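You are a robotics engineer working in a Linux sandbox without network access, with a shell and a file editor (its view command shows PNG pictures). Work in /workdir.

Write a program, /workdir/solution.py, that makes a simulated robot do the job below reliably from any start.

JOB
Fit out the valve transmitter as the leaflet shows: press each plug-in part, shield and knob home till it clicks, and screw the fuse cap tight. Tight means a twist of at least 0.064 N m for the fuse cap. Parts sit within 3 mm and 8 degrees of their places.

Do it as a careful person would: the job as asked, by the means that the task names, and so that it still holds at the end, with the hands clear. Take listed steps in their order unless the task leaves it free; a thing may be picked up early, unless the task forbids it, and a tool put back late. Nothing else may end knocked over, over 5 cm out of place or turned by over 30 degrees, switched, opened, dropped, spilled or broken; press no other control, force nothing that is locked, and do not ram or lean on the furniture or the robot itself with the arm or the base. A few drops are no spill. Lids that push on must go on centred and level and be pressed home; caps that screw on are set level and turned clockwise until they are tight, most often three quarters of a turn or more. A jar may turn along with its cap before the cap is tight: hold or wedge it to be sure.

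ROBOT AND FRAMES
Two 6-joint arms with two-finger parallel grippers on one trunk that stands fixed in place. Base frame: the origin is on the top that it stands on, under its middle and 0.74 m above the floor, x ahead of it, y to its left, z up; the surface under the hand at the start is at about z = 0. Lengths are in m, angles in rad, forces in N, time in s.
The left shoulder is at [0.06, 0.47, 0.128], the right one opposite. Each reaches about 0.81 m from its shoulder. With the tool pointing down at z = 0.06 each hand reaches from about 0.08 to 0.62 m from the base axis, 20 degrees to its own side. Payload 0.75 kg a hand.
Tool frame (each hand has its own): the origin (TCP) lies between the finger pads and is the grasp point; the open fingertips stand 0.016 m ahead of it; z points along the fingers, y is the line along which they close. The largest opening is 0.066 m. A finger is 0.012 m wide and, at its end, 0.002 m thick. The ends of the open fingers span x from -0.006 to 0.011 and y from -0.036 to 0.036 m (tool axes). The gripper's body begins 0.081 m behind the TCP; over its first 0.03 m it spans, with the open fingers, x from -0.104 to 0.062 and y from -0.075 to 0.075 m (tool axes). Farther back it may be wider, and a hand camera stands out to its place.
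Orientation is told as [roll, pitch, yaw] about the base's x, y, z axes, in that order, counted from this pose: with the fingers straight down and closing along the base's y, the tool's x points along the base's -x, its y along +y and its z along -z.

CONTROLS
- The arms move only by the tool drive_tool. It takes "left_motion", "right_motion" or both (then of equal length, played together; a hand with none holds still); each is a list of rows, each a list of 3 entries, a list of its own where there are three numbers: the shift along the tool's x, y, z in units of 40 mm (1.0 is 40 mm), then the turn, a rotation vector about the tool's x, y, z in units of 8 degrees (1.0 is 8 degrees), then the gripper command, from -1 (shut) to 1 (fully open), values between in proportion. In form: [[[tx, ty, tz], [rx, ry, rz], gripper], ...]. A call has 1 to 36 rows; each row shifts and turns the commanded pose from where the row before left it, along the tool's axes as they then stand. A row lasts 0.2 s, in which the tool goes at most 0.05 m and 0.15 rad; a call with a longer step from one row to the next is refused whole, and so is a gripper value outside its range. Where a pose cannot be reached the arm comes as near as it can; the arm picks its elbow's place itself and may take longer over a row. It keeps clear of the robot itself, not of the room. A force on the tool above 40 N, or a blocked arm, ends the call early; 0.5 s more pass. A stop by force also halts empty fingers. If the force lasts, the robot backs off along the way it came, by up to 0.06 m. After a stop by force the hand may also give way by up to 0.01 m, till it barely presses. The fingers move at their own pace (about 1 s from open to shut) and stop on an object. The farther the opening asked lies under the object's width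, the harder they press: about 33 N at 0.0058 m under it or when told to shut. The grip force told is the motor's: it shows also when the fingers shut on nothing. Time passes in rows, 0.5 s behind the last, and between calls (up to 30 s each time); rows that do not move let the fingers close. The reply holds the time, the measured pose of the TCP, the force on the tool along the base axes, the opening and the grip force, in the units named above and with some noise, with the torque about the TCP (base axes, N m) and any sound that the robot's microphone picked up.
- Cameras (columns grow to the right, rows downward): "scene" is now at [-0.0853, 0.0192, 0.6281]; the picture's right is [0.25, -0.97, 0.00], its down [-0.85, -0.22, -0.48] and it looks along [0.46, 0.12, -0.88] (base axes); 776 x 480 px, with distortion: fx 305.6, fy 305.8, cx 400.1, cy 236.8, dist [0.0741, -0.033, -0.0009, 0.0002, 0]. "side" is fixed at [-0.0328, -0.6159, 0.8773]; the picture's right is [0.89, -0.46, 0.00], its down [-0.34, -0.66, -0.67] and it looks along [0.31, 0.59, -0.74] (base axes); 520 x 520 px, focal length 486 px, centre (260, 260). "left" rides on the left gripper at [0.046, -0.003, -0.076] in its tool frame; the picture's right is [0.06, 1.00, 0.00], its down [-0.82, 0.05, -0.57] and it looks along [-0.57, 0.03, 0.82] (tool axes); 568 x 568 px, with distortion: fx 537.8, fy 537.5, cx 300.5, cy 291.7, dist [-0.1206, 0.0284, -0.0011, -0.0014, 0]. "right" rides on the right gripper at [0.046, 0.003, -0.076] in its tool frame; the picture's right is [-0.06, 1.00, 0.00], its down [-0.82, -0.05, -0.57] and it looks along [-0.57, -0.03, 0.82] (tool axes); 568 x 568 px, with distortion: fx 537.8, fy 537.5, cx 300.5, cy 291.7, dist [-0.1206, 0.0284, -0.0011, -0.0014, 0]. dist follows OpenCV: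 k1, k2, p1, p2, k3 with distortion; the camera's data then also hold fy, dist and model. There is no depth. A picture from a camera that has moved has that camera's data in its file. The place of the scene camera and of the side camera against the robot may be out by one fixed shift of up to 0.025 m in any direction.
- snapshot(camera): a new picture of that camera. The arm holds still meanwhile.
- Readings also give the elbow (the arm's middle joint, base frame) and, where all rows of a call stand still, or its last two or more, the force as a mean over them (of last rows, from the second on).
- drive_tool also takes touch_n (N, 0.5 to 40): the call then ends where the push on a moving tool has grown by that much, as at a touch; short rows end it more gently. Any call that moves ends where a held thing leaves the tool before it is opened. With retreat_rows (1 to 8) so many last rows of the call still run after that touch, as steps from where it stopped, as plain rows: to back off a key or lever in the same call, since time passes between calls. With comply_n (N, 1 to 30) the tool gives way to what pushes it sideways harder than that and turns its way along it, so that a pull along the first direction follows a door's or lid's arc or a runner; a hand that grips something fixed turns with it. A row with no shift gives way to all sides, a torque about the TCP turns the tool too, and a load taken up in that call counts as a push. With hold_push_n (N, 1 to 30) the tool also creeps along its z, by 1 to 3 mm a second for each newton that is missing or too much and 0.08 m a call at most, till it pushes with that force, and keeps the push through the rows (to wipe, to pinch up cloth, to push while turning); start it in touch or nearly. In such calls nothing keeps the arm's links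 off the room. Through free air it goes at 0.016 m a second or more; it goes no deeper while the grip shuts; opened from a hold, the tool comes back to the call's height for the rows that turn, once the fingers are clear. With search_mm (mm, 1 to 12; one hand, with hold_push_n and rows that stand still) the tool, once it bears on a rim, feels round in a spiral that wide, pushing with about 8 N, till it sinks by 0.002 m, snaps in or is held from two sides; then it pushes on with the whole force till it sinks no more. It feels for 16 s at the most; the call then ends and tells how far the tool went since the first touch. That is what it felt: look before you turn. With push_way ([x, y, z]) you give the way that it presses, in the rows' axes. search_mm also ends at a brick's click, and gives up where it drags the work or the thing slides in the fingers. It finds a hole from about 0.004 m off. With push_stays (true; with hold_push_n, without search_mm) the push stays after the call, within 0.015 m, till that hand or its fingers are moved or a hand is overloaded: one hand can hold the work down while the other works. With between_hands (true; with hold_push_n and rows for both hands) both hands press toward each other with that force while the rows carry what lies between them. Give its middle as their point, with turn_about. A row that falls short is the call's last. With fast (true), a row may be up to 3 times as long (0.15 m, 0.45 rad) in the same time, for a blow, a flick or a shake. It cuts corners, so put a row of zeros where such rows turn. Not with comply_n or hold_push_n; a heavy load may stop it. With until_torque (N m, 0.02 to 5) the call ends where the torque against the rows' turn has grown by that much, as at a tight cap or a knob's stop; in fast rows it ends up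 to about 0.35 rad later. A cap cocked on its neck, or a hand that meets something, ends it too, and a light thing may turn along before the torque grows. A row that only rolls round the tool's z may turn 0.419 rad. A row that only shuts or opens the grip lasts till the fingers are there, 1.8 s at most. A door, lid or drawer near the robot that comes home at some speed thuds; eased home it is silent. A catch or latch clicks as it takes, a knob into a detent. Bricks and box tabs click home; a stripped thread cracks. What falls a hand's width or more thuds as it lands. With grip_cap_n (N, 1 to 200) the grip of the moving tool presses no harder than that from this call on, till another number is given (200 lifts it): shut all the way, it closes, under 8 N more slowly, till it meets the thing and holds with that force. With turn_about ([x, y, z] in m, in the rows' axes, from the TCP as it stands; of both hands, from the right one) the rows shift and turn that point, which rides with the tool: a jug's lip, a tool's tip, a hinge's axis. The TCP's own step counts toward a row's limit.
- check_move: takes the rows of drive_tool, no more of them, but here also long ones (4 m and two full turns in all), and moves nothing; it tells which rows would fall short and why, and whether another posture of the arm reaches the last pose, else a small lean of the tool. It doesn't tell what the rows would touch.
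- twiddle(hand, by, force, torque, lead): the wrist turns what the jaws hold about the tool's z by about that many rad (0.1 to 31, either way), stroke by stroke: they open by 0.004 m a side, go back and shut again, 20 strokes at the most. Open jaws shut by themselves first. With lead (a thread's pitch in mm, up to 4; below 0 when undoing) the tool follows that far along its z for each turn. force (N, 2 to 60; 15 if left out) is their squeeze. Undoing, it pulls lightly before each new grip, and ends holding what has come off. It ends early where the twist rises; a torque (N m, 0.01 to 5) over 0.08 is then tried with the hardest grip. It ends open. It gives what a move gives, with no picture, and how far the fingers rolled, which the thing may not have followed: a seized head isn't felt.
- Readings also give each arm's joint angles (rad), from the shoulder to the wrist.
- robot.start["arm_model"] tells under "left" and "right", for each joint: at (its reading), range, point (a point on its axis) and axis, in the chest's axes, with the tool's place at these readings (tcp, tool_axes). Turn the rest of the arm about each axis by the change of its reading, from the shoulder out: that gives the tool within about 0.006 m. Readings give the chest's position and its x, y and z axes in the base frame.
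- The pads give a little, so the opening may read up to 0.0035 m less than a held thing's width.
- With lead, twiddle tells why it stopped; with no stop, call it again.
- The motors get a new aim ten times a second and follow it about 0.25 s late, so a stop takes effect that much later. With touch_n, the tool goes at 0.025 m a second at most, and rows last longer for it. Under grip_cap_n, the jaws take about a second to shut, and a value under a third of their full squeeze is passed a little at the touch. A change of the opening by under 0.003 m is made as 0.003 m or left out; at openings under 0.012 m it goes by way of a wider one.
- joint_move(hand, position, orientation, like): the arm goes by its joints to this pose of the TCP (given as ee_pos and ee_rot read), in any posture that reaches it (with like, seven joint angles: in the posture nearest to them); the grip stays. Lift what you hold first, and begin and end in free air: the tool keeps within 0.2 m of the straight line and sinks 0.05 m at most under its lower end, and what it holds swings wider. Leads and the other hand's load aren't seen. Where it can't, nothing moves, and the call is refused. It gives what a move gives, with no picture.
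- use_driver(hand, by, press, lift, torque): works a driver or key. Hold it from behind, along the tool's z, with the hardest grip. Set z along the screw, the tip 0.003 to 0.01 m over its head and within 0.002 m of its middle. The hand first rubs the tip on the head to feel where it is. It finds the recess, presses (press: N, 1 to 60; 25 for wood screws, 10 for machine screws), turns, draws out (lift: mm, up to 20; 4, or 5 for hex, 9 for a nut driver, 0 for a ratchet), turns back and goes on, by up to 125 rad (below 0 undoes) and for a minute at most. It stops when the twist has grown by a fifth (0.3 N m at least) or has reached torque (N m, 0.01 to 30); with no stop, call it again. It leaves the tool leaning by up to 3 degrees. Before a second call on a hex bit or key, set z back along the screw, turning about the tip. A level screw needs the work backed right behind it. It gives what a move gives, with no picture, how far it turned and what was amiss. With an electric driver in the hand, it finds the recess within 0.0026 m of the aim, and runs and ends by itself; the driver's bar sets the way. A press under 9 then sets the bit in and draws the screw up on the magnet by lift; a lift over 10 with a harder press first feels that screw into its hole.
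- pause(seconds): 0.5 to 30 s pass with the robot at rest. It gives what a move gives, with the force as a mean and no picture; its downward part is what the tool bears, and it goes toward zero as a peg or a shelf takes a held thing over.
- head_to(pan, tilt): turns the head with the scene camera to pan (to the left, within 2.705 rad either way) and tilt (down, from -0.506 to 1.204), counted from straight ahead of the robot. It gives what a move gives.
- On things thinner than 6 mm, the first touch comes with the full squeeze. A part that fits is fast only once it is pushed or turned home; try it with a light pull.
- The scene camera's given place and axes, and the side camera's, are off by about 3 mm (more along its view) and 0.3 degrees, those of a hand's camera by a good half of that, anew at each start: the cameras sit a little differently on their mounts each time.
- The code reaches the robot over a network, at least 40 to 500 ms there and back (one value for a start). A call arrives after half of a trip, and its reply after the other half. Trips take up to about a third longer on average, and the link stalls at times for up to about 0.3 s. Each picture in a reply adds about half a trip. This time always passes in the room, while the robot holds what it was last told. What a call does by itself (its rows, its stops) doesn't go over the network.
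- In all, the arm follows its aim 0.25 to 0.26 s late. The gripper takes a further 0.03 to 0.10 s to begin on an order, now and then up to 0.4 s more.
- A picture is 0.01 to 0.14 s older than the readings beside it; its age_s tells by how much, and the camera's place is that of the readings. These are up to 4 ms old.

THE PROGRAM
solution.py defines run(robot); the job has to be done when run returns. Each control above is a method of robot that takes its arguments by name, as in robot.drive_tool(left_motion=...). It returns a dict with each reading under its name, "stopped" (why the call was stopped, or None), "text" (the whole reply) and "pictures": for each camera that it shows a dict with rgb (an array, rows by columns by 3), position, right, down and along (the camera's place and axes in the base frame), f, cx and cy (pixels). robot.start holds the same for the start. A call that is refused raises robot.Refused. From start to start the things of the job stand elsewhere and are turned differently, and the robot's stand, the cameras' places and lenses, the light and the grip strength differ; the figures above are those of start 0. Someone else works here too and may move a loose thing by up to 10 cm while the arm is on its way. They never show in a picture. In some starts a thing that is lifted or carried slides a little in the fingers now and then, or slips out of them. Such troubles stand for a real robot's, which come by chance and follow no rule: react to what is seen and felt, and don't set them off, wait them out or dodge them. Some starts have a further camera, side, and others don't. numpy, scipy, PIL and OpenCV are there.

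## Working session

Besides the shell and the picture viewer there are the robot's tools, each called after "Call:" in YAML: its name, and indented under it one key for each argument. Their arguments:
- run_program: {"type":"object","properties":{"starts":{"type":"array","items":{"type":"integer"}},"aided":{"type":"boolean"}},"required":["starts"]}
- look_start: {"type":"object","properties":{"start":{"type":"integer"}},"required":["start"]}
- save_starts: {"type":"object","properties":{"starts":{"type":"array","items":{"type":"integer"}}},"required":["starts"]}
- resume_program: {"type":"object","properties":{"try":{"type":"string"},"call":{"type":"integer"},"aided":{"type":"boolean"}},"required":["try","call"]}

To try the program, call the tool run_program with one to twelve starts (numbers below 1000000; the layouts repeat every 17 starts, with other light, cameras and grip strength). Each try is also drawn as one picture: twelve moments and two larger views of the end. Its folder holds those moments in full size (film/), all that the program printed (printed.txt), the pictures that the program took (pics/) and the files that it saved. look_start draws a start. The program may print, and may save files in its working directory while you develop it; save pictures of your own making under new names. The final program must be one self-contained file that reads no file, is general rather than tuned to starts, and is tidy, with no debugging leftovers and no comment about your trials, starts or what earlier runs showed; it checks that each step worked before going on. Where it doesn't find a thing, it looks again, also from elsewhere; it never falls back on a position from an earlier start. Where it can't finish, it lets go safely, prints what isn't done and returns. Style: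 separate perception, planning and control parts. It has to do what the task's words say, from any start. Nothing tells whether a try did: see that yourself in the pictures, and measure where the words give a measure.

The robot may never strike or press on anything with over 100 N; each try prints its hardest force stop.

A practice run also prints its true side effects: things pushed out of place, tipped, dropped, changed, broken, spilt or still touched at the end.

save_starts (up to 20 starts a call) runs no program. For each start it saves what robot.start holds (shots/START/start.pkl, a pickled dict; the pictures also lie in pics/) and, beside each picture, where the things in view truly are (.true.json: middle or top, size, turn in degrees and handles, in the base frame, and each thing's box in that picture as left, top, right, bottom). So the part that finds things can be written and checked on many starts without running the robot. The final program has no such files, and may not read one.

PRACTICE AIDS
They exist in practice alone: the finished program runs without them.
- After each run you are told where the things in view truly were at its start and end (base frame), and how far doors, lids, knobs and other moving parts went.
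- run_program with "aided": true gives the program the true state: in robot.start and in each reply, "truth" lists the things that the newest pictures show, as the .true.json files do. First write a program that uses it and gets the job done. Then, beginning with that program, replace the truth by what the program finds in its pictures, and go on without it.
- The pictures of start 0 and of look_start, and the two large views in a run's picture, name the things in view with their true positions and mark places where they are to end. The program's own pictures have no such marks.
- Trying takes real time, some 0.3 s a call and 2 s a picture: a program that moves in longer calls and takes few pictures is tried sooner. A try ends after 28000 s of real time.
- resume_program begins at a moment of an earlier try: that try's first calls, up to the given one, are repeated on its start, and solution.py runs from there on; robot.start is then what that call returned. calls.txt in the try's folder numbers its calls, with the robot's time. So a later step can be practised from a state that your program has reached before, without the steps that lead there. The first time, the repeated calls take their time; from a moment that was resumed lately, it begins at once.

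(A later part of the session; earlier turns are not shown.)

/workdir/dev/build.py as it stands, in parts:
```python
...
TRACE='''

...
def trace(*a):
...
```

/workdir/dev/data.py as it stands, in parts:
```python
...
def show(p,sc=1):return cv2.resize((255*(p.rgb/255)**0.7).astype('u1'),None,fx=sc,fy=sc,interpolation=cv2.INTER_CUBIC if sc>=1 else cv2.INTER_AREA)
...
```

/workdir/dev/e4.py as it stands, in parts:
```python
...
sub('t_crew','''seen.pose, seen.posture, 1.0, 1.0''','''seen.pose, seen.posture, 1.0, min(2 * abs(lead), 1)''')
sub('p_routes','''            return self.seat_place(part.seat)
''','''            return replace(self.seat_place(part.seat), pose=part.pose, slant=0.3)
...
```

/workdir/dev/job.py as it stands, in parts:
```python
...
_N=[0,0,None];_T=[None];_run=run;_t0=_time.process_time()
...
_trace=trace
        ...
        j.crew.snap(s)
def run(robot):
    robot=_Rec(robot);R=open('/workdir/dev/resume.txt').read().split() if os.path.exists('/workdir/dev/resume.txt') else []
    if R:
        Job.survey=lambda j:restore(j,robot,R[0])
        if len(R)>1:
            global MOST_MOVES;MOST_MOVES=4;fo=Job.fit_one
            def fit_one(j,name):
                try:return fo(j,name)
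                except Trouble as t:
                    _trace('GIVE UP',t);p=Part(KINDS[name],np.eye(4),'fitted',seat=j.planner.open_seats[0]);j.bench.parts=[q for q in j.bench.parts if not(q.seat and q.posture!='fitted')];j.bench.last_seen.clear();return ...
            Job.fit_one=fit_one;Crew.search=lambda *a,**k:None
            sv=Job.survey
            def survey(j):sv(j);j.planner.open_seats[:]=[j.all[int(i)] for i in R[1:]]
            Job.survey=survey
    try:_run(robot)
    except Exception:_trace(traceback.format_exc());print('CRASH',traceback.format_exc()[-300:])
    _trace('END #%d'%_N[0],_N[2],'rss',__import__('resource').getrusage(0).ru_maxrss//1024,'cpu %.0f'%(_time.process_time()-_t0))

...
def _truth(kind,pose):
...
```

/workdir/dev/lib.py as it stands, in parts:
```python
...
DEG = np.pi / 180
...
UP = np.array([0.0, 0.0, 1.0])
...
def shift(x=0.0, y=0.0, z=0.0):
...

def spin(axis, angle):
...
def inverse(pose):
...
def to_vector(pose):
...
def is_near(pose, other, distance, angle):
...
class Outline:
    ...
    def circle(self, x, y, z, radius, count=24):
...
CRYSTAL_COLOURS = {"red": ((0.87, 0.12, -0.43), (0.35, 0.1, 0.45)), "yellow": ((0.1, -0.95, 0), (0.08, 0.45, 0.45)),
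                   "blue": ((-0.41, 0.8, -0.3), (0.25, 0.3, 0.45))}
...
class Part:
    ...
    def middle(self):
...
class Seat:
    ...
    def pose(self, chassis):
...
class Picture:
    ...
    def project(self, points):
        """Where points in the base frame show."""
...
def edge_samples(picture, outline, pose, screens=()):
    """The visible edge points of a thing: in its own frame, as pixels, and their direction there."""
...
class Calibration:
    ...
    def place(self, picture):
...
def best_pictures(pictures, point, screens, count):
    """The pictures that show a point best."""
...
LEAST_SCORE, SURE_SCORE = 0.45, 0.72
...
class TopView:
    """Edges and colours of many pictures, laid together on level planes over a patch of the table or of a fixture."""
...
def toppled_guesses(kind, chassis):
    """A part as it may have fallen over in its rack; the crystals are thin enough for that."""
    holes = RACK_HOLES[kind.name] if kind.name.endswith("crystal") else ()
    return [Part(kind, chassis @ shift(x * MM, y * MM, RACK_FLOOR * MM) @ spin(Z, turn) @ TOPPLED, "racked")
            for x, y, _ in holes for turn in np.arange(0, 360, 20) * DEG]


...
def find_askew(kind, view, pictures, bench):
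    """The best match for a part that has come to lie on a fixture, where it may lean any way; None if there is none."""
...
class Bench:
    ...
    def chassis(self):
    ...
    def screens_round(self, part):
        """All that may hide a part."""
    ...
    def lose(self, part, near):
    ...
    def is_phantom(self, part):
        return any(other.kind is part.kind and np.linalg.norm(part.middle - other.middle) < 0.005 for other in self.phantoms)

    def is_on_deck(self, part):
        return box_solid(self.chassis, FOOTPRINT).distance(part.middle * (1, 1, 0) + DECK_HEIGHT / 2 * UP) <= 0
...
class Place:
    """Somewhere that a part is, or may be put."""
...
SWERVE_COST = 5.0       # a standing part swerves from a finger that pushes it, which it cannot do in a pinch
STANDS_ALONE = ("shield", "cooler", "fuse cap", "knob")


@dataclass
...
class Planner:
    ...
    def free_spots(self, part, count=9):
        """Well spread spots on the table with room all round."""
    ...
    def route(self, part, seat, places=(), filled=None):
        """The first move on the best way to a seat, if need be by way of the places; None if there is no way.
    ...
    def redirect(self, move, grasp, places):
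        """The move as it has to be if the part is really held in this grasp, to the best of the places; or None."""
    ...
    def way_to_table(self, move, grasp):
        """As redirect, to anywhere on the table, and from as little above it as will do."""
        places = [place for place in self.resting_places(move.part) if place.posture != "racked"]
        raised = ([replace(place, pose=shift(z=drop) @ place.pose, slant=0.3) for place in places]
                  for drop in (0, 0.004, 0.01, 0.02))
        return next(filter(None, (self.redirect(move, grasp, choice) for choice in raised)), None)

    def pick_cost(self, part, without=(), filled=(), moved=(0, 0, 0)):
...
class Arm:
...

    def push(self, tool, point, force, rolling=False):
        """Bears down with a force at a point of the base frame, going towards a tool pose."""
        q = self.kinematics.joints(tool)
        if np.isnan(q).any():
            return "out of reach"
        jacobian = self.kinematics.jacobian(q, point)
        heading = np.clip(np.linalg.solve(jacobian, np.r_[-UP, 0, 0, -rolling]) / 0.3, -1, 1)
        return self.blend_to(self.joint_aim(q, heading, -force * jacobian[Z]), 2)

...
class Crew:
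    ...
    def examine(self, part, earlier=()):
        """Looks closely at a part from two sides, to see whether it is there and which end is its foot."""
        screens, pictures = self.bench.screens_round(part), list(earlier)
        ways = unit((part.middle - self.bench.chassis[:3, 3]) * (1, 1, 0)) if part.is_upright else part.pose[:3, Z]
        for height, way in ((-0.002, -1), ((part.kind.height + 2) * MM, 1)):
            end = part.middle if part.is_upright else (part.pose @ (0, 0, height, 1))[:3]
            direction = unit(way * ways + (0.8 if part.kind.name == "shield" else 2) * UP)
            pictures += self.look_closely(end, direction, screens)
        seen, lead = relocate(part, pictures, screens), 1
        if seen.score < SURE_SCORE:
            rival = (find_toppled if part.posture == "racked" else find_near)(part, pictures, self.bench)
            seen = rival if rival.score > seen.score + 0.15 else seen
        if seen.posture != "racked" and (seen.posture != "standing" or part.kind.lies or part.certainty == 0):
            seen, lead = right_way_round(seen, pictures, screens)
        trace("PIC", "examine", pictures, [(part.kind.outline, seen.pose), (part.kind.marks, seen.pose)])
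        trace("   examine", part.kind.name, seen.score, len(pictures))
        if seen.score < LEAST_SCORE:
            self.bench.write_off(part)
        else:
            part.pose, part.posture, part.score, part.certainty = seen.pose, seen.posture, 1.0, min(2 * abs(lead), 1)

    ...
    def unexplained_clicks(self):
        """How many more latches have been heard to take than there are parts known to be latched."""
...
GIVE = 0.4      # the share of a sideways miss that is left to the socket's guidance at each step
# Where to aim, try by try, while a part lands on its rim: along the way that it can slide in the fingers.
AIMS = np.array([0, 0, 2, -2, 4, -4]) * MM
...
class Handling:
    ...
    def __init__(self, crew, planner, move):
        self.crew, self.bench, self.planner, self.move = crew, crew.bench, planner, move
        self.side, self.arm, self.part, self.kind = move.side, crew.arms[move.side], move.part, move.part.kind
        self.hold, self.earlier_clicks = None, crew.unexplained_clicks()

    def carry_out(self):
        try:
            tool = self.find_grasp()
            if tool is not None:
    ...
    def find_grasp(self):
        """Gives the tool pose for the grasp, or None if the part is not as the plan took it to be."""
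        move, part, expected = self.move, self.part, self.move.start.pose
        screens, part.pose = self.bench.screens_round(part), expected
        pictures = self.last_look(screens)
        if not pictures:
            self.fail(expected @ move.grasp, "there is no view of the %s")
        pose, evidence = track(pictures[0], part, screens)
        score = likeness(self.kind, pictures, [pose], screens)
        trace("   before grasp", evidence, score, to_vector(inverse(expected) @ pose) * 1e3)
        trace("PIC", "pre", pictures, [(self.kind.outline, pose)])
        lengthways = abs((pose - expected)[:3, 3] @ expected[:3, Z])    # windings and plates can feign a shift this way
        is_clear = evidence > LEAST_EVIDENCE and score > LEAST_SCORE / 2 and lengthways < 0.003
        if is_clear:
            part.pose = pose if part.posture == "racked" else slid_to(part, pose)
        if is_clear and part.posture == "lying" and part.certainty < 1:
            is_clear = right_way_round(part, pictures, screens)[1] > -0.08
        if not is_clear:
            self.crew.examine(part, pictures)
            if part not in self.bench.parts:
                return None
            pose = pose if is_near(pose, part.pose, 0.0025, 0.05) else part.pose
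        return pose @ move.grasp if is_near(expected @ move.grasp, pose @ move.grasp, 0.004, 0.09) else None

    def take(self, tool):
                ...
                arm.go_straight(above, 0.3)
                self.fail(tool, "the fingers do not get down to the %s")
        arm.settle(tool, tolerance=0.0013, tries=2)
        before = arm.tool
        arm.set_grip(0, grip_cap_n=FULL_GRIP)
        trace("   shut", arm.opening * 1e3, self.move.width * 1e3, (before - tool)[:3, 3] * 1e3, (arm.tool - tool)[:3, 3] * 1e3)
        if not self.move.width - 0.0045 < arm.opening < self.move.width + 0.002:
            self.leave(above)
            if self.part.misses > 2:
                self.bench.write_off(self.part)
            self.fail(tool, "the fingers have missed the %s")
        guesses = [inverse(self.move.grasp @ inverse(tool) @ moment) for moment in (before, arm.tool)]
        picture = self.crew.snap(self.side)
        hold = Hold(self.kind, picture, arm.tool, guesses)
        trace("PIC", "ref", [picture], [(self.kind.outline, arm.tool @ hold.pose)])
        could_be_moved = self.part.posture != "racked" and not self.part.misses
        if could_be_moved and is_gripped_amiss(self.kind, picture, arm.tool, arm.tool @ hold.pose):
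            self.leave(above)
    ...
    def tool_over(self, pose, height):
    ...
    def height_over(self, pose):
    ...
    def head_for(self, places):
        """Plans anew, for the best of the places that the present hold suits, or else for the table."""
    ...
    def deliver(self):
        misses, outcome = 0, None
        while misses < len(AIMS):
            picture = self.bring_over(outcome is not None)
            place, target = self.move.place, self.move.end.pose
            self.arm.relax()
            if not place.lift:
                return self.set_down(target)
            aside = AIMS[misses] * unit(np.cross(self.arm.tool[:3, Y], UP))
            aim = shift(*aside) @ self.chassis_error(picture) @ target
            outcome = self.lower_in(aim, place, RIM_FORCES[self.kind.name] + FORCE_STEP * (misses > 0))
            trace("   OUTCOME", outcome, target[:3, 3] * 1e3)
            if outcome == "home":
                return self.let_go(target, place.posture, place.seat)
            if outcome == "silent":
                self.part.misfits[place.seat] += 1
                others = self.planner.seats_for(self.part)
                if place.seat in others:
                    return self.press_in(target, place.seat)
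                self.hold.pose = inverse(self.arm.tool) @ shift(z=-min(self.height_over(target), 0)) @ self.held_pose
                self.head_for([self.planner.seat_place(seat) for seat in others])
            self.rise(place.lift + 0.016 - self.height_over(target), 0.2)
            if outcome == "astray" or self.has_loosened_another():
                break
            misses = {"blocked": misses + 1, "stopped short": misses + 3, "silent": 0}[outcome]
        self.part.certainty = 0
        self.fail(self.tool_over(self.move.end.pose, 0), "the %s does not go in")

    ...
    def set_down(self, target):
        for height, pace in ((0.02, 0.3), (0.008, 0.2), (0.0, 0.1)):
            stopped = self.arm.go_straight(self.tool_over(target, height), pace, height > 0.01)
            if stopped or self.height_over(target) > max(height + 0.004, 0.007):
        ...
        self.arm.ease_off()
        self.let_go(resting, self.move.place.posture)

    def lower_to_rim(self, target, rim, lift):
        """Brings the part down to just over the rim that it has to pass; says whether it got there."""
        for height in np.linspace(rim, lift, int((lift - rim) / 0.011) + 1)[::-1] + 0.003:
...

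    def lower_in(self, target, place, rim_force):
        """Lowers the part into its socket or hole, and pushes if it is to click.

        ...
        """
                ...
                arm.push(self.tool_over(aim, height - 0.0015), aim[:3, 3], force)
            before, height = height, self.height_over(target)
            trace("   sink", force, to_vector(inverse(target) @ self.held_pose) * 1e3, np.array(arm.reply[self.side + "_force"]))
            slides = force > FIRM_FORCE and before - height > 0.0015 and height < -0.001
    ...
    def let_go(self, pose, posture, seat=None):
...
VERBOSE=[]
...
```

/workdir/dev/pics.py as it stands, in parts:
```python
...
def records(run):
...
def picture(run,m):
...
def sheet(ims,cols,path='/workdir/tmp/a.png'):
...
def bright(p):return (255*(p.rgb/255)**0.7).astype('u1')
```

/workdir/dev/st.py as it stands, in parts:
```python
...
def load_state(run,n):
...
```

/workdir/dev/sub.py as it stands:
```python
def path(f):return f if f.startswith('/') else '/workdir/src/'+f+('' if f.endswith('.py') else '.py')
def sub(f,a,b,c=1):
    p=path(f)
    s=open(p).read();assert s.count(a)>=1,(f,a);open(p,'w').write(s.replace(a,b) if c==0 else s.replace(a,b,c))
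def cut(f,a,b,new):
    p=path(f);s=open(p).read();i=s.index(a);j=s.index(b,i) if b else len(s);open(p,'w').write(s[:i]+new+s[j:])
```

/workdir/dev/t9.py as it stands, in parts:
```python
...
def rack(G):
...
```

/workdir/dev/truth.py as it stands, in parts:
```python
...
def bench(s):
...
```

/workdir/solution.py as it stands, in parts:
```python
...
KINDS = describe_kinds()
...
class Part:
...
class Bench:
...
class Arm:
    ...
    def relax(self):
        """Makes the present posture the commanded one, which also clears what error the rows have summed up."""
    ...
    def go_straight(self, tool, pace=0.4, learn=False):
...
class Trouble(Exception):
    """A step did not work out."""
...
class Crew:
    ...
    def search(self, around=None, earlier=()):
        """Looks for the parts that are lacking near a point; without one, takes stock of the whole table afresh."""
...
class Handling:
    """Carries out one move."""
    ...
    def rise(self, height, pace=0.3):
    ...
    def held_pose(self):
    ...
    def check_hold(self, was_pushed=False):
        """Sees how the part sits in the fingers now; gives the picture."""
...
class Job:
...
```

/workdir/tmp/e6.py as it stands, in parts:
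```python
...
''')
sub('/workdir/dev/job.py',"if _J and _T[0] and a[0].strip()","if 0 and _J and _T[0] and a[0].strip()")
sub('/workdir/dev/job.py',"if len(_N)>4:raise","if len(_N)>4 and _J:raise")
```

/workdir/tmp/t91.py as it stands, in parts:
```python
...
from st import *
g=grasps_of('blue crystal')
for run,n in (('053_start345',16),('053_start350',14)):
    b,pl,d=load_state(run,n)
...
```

View /workdir/tmp/a.png

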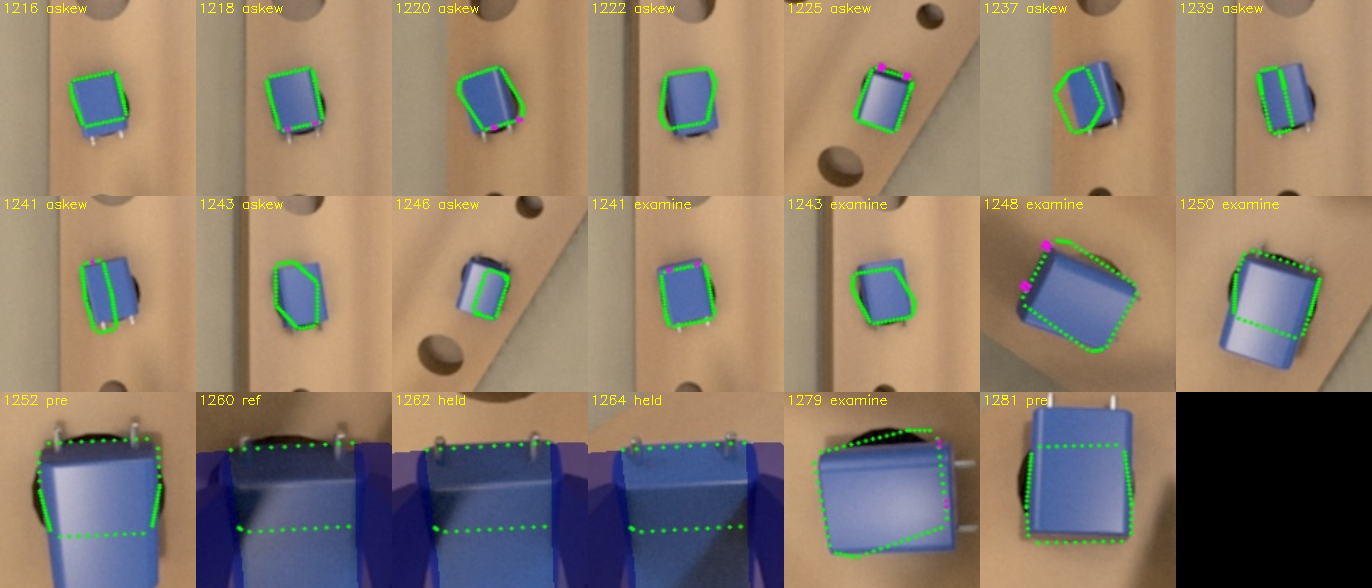

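```bash
cd /workdir && export OMP_NUM_THREADS=1 OPENBLAS_NUM_THREADS=1 && mkdir -p bak && cp -r src bak/src_053 && sed -n 48,66p src/e_parts.py && sed -n 150,192p src/e_parts.py && grep -n "def resting_pose" -A10 src/*.py | cut -d- -f3- && grep -n "best_pictures" src/*.py | cut -c1-150; grep -n "CRYSTAL_COLOURS\|crystal\")" src/*.py | cut -c1-140
```

```text
@dataclass
class Kind:
    """What a kind of part looks like and where it can be held."""
    name: str
    half: tuple         # half its size along x and y
    height: float
    pins: float
    is_round: bool
    lies: bool          # how it is usually found
    outline: Outline
    colours: list       # (from height, to height, colour)
    marks: Outline = None

    @property
    def bulk(self):
        return self.height * self.half[X] * self.half[Y]


def part_balls(kind, pose):
    """Balls that cover a part."""
    radius = (kind.half[X] if kind.is_round else np.hypot(*kind.half) * 0.9) * MM
    ends = np.array([(0, 0, -kind.pins * MM + 0.6 * radius), (0, 0, kind.height * MM - 0.6 * radius)])
    return ball_row(*move_points(pose, ends), int(kind.height * MM / radius) + 2, radius)


@dataclass(eq=False)
class Part:
    kind: Kind
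    pose: np.ndarray
    posture: str
    score: float = 0.0
    certainty: float = 1.0  # how well its foot is known from its top
    seat: "Seat" = None     # where it stands on the chassis, if it does
    misses: int = 0         # how often the fingers have shut on its place in vain
    misfits: Counter = field(default_factory=Counter)       # how often each seat has failed to take it

    @property
    def middle(self):
        return (self.pose @ (0, 0, self.kind.height / 2 * MM, 1))[:3]

    @property
    def top(self):
        return (self.pose @ (0, 0, self.kind.height * MM, 1))[:3]

    @property
    def is_upright(self):
        return abs(self.pose[Z, Z]) > 0.7

    def solids(self):
        return part_solids(self.kind, self.pose)

    def overlaps(self, other):
        """Whether the two could not both be there."""
        small, big = sorted((self, other), key=lambda part: part.kind.bulk)
        spine = move_points(small.pose, np.linspace(0.1, 0.8, 7)[:, None] * (0, 0, small.kind.height * MM))
        return big.solids()[0].distance(spine).min() - min(small.kind.half) * MM < -0.004


# Where the fingers may hold each kind: from height, to height, and the widths there along y and along x.
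HOLDS = {"coil": (3, 58, (31, 31)), "output valve": (28, 73, (36, 36)), "cooler": (2, 18, (25.8, 25.8)),
src/e_parts.py:121:def resting_pose(kind, posture):
    """A part's pose on a table, with the middle of its footprint at the origin."""
    if posture == "standing":
        return np.eye(4)
    if posture == "upside down":
        return shift(z=kind.height * MM) @ spin(X, np.pi)
    if posture == "lying":
        return shift(-kind.height / 2 * MM, 0, kind.half[X] * MM) @ spin(Y, np.pi / 2)
    return shift(-kind.height / 2 * MM, 0, kind.half[Y] * MM) @ spin(Y, np.pi / 2) @ spin(Z, np.pi / 2)


src/i_detect.py:105:def best_pictures(pictures, point, screens, count):
src/i_detect.py:135:    pictures = best_pictures(pictures, part.middle, screens, 5)
src/i_detect.py:290:    near = best_pictures(pictures, part.middle, screens, 5)
src/t_crew.py:225:                    self.examine(part, best_pictures(pictures, part.middle, screens, 2))
src/e_parts.py:78:CRYSTAL_COLOURS = {"red": ((0.87, 0.12, -0.43), (0.35, 0.1, 0.45)), "yellow": ((0.1, -0.95, 0), (0.08, 0.45, 0.45)),
src/e_parts.py:113:              for name, colour in CRYSTAL_COLOURS.items()]
src/e_parts.py:195:HOLDS |= {name + " crystal": (1, 23, (19, 9)) for name in CRYSTAL_COLOURS}
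src/e_parts.py:198:           "relay": (37, 12), "knob": (21, 12)} | {name + " crystal": (24, 0) for name in CRYSTAL_COLOURS}
src/i_detect.py:351:    holes = RACK_HOLES[kind.name] if kind.name.endswith("crystal") else ()
src/u_handle.py:10:RIM_FORCES = dict.fromkeys(KINDS, 6) | {"relay": 15, "shield": 3} | {name + " crystal": 9 for name in CRYSTAL_COLOURS}
```

```bash
cd /workdir && export OMP_NUM_THREADS=1 OPENBLAS_NUM_THREADS=1 && cat > tmp/e.py <<'E'
import sys;sys.path.insert(0,'dev')
from sub import *
sub('e_parts','''        return self.height * self.half[X] * self.half[Y]
''','''        return self.height * self.half[X] * self.half[Y]

    @property
    def is_flat(self):
        """Such a part can topple in a rack, and can twist in the fingers without the hand's camera showing it."""
        return self.half[X] != self.half[Y]
''')
sub('e_parts','''    @property
    def is_upright(self):
''','''    @property
    def sight(self):
        """The point by which to judge whether it shows; the middle of a flat part may lie sunk in a hole."""
        return self.middle + 0.006 * UP * (self.kind.is_flat and self.posture == "racked")

    @property
    def is_upright(self):
''')
sub('i_detect','pictures = best_pictures(pictures, part.middle, screens, 5)\n    part.pose','pictures = best_pictures(pictures, part.sight, screens, 5)\n    part.pose')
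sub('i_detect','if kind.name.endswith("crystal") else ()','if kind.is_flat else ()')
sub('i_detect','"""A part as it may have fallen over in its rack; the crystals are thin enough for that."""','"""A part as it may have fallen over in its rack."""')
sub('t_crew','best_pictures(pictures, part.middle, screens, 2)','best_pictures(pictures, part.sight, screens, 2)')
sub('t_crew','''            end = part.middle if part.is_upright else (part.pose @ (0, 0, height, 1))[:3]
''','''            end = part.sight if part.is_upright else (part.pose @ (0, 0, height, 1))[:3] + part.sight - part.middle
''')
sub('k_bench','''        return any(other.kind is part.kind and np.linalg.norm(part.middle - other.middle) < 0.005 for other in self.phantoms)
''','''        return any(other.kind is part.kind and np.linalg.norm(part.middle - other.middle) < 0.005
                   and abs(abs(part.pose[Z, Z]) - abs(other.pose[Z, Z])) < 0.3 for other in self.phantoms)
''')
sub('p_routes','''        raised = ([replace(place, pose=shift(z=drop) @ place.pose, slant=0.3) for place in places]
                  for drop in (0, 0.004, 0.01, 0.02))
        return next(filter(None, (self.redirect(move, grasp, choice) for choice in raised)), None)
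''','''        choices = [[replace(place, pose=shift(z=drop) @ place.pose, slant=0.3) for place in places]
                   for drop in (0, 0.004, 0.01, 0.02)]
        if move.part.kind.is_flat:
            choices.append([Place(shift(*spot) @ spin(Z, turn) @ LEANING, "leaning", slant=0.75)
                            for spot in self.free_spots(move.part) for turn in np.arange(12) * 30 * DEG])
        return next(filter(None, (self.redirect(move, grasp, choice) for choice in choices)), None)
''')
sub('p_routes','''STANDS_ALONE = ("shield", "cooler", "fuse cap", "knob")
''','''STANDS_ALONE = ("shield", "cooler", "fuse cap", "knob")
LEANING = shift(z=0.004) @ spin(Y, 40 * DEG)    # how a flat part that is held by its faces is set down to fall on one
''')
sub('r_arm','''    def push(self, tool, point, force, rolling=False):
        """Bears down with a force at a point of the base frame, going towards a tool pose."""''','''    def push(self, tool, point, force, rolling=False, sideways=np.zeros(3)):
        """Bears down with a force at a point of the base frame, going towards a tool pose."""''')
sub('r_arm','np.r_[-UP, 0, 0, -rolling]','np.r_[sideways - UP, 0, 0, -rolling]')
sub('u_handle',''' | {name + " crystal": 9 for name in CRYSTAL_COLOURS}''','')
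sub('u_handle','''# Where to aim, try by try''','''SWAY = 0.002
# Where to aim, try by try''')
sub('u_handle','''        self.hold, self.earlier_clicks = None, crew.unexplained_clicks()
''','''        self.hold, self.earlier_clicks = None, crew.unexplained_clicks()
        part = self.part
        # A flat part that has gone wrong on a fixture may lean in ways that do not show. On the table it lies true.
        self.is_askew = self.kind.is_flat and part.posture == "racked" and (part.certainty == 0 or part.pose[Z, Z] < 0.97)
''')
sub('u_handle','''        if is_clear:
            part.pose = pose if''','''        if self.kind.is_flat and part.posture == "racked" and not self.is_askew:
            if not (is_clear and score > LEAST_SCORE and is_near(expected, pose, 0.0035, 0.15)):
                return self.bench.lose(part, part.middle)
        if is_clear:
            part.pose = pose if''')
sub('u_handle','''            if self.part.misses > 2:
''','''            if self.part.misses > (0 if self.part.posture == "racked" and self.kind.is_flat else 2):
''')
sub('u_handle','''        misses, outcome = 0, None
''','''        misses, outcome = 0, None
        if self.is_askew:
            self.head_for([])
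''')
sub('u_handle','''        self.let_go(resting, self.move.place.posture)
''','''        self.let_go(resting, self.move.place.posture)
        if self.is_askew or self.part.posture == "leaning":
            self.bench.lose(self.part, self.part.middle)
''')
sub('u_handle','''            before, height = height, self.height_over(target)
            trace("   sink"''','''                if seat and self.kind.is_flat and not is_down and height - self.height_over(target) < 0.001:
                    self.sway(target, force)
            before, height = height, self.height_over(target)
            trace("   sink"''')
sub('u_handle','''    def lower_in(self, target, place, rim_force):
''','''    def sway(self, target, force):
        """Draws a part that bears on its rim towards each corner in turn, the likeliest first, until it sinks."""
        height, miss = self.height_over(target), (self.held_pose - target)[:3, 3]
        corners = np.array([(1, 1, 0), (1, -1, 0), (-1, -1, 0), (-1, 1, 0)]) @ target[:3, :3].T
        for corner in np.roll(corners, -(corners @ miss).argmin(), axis=0):
            tool = self.tool_over(shift(*SWAY * corner) @ target, height - 0.0015)
            stopped = self.arm.push(tool, target[:3, 3], force, sideways=corner)
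            trace("   sway", force, to_vector(inverse(target) @ self.held_pose) * 1e3, np.array(self.arm.reply[self.side + "_force"]))
            if stopped or self.height_over(target) < height - 0.002:
                return

    def lower_in(self, target, place, rim_force):
''')
E
python tmp/e.py && python dev/build.py && cat > tmp/t92.py <<'E'
import sys;sys.path.insert(0,'dev')
from st import *
run='053_start345';b,pl,d=load_state(run,16);lib.VERBOSE.append(1)
part=[p for p in b.parts if p.kind.name=='blue crystal'][0];kind=part.kind;b.parts.remove(part)
R=pics.records(run);ims=[]
for lo,hi in((1120,1137),(1215,1226),(1236,1247)):
    P=[pics.picture(run,m) for m,tag,*_ in R if tag=='askew' and lo<m['n']<hi];W=[W for m,tag,W,*_ in R if tag=='askew' and lo<m['n']<hi][0][0]
    c=(W@(0,0,.012,1))[:3];c[2]=b.chassis[2,3]+(0 if lo<1200 else -0.033);t=time.time()
    sc=b.screens_round(None);view=TopView(P,c-.07,c+.07,sc,c[2])
    q=find_askew(kind,view,P,b);print(q.middle*1e3,'tilt %.0f'%np.degrees(np.arccos(q.pose[2,2])),q.pose[2,0].round(2),q.score,time.time()-t)
    for p in P[:5]:
        im=pics.bright(p)
        for o,col in((kind.outline,(0,255,0)),(kind.marks,(255,0,255))):
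            for u in edge_samples(p,o,q.pose)[1]:cv2.circle(im,tuple(np.round(u*16).astype(int)),10,col,-1,cv2.LINE_AA,4)
        u=np.clip(p.project(q.middle[None])[0].astype(int),0,567);im=np.pad(im,((50,50),(50,50),(0,0)));ims.append(cv2.resize(im[u[1]:u[1]+100,u[0]:u[0]+100],None,fx=1.8,fy=1.8))
pics.sheet(ims,5)
# leaning place
b.parts.append(part);part.posture='racked';part.pose=b.chassis@shift(-.065,-.3,-.0405)
for seat in pl.open_seats[:1]:
    mv=pl.route(part,seat);print(mv.side,mv.width,mv.grasp[:3,3]);t=time.time();m=pl.way_to_table(mv,mv.grasp);print(m and (m.place.posture,m.end.pose[:3,3],m.end.opening),time.time()-t)
E
python tmp/t92.py 2>&1 | grep -v "way round"
```

```text
   askew blue crystal [0.92, 0.93, 0.97, 0.98, 0.98]
[233.211  56.38   66.345] tilt 96 -0.18 0.8896013973883078 16.384509801864624
   askew blue crystal [1.11, 1.11, 1.13, 1.13, 1.15]
[ 230.276 -258.758   21.015] tilt 84 -0.99 1.1436819222634005 23.12362241744995
   askew blue crystal [1.11, 1.12, 1.13, 1.14, 1.15]
[ 230.237 -258.713   20.693] tilt 84 -0.99 1.1378308205251602 22.81074595451355
right 0.009000000000000001 [0.    0.001 0.036]
('leaning', array([ 0.326, -0.521,  0.004]), np.float64(0.025)) 0.6057093143463135
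```

View /workdir/tmp/a.png

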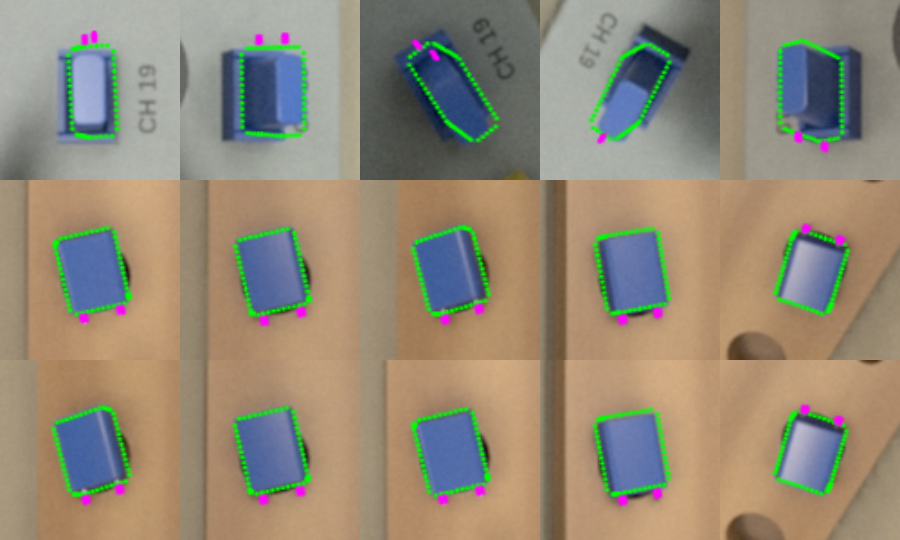

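```bash
cd /workdir && export OMP_NUM_THREADS=1 OPENBLAS_NUM_THREADS=1 && python - <<'E'
import glob,re,numpy as np
L=[]
for f in sorted(glob.glob('runs/04[137]_start*/out.txt')+glob.glob('runs/053_start*/out.txt')):
    on=False
    for l in open(f):
        if l.startswith('MOVE'):on=bool(re.search(r'crystal racked.*-> fitted',l))
        if on and 'before grasp' in l:
            v=np.array([float(x) for x in l.split('[')[1].split(']')[0].split()]);L.append((float(l.split()[3]),float(l.split()[2]),np.linalg.norm(v[:3]),np.linalg.norm(v[3:]),f[5:17]))
print(len(L))
for x in sorted(L)[:14]:print('%.2f %.2f %.1f %.0f'%x[:4],x[4])
print([ '%.1f/%.0f %s'%x[2:] for x in L if x[2]>2.2 or x[3]>90])
E
cat > tmp/j19.py <<'E'
exec(open('/workdir/dev/job.py').read().replace('def run(robot):','def _devrun(robot):'))
_rng=np.random.default_rng(int(_time.time()*1e3)%99991)
_sv=Job.survey;_low=Handling.lower_in;_sway=Handling.sway
def _survey(j):
    _sv(j);b=j.bench;O=j.planner.open_seats
    for s in O[:14]:
        b.parts.append(Part(KINDS[s.kind],s.pose(b.chassis),'fitted',1.0,seat=s));j.crew.arms['left'].clicks+=s.clicks
    O[:]=O[14:17]
Job.survey=_survey
_lack=Bench.lacking
_done=set()
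def _lower(h,target,place,rim_force):
    global HOME_FORCE
    if place.seat and h.kind.name not in _done:
        _done.add(h.kind.name);keep=HOME_FORCE
        for k in range(6):
            e=_rng.normal(0,0.0007,2);old=k==5
            Handling.sway=(lambda *a:None) if old else _sway
            HOME_FORCE=-1;n=_N[0]
            out=_low(h,shift(*e)@target,place,9 if old else 6);HOME_FORCE=keep
            z=h.height_over(target)
            if out=='home':_trace('TRIAL',h.kind.name,'old' if old else 'new',e*1e3,out,z*1e3,_N[0]-n);Handling.sway=_sway;return out
            h.rise(place.lift+0.016-h.height_over(target),0.2);n=_N[0]-n
            h.check_hold(True);t=_truth(h.kind,h.held_pose)
            _trace('TRIAL',h.kind.name,'old' if old else 'new',e*1e3,out,z*1e3,n,'tilt',t and t[1],np.degrees(np.arccos(h.held_pose[2,2])))
            h.arm.go_straight(h.tool_over(target,place.lift+0.016),0.2);h.arm.relax()
        Handling.sway=_sway
        if h.kind.name=='yellow crystal':raise Trouble('injected')
    return _low(h,target,place,rim_force)
Handling.lower_in=_lower
_lg=Handling.let_go
def _let(h,pose,posture,seat=None):
    if posture=='racked' and h.kind.name=='blue crystal' and 'knock' not in _done:
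        _done.add('knock');h.rise(0.009,0.15);h.arm.go_straight(shift(*_rng.choice([-1,1],2)*0.006)@h.arm.tool,0.15);_trace('KNOCK')
    return _lg(h,pose,posture,seat)
Handling.let_go=_let
def run(robot):_devrun(robot)
E
sed -i "1d" tmp/j19.py && (sed 's/^def run(robot):/def _devrun(robot):/' dev/job.py; cat tmp/j19.py) > tmp/j19f.py && python dev/build.py tmp/j19f.py && python -m py_compile solution.py
```

```text
91
0.14 0.27 1.3 88 053_start345
0.14 0.30 0.9 412 043_start133
0.23 0.39 0.5 24 053_start345
0.36 0.32 0.7 36 053_start345
0.40 0.66 1.4 9 047_start134
0.40 0.45 8.7 78 053_start345
0.41 0.60 0.7 21 047_start119
0.42 0.57 1.0 13 043_start129
0.42 0.65 1.0 21 043_start121
0.44 0.35 2.5 53 053_start345
0.45 0.60 1.1 27 043_start130
0.46 0.65 1.9 21 041_start99/
0.47 0.67 0.3 3 041_start46/
0.47 0.60 0.7 24 041_start46/
['2.5/20 041_start99/', '0.9/412 043_start133', '2.3/34 047_start143', '9.1/215 053_start345', '2.5/53 053_start345', '8.7/78 053_start345', '4.7/161 053_start345']
```

```bash
cd /workdir && wc -l src/* && grep -n "LEAST_SCORE" -r src
```

```text
   122 src/a_geometry.py
   135 src/b_robot.py
   104 src/c_outline.py
   103 src/d_chassis.py
   249 src/e_parts.py
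   197 src/f_vision.py
   129 src/h_calibration.py
   379 src/i_detect.py
   119 src/j_hold.py
    94 src/k_bench.py
   164 src/m_paths.py
   100 src/n_views.py
   198 src/o_grasps.py
   307 src/p_routes.py
   193 src/r_arm.py
   226 src/t_crew.py
   406 src/u_handle.py
    76 src/v_cap.py
   119 src/w_job.py
  3420 total
src/i_detect.py:189:LEAST_SCORE, SURE_SCORE = 0.45, 0.72
src/i_detect.py:331:            if part.score > LEAST_SCORE and not clashes and len(chosen) < lacking[kind.name]:
src/i_detect.py:379:    return right_way_round(best, pictures, screens)[0] if best and best.score > LEAST_SCORE else None
src/u_handle.py:132:        is_clear = evidence > LEAST_EVIDENCE and score > LEAST_SCORE / 2 and lengthways < 0.003
src/u_handle.py:134:            if not (is_clear and score > LEAST_SCORE and is_near(expected, pose, 0.0035, 0.15)):
src/t_crew.py:167:        if seen.score < LEAST_SCORE:
src/t_crew.py:182:            if score > LEAST_SCORE and is_near(part.pose, pose, 0.0028, 0.12):
```

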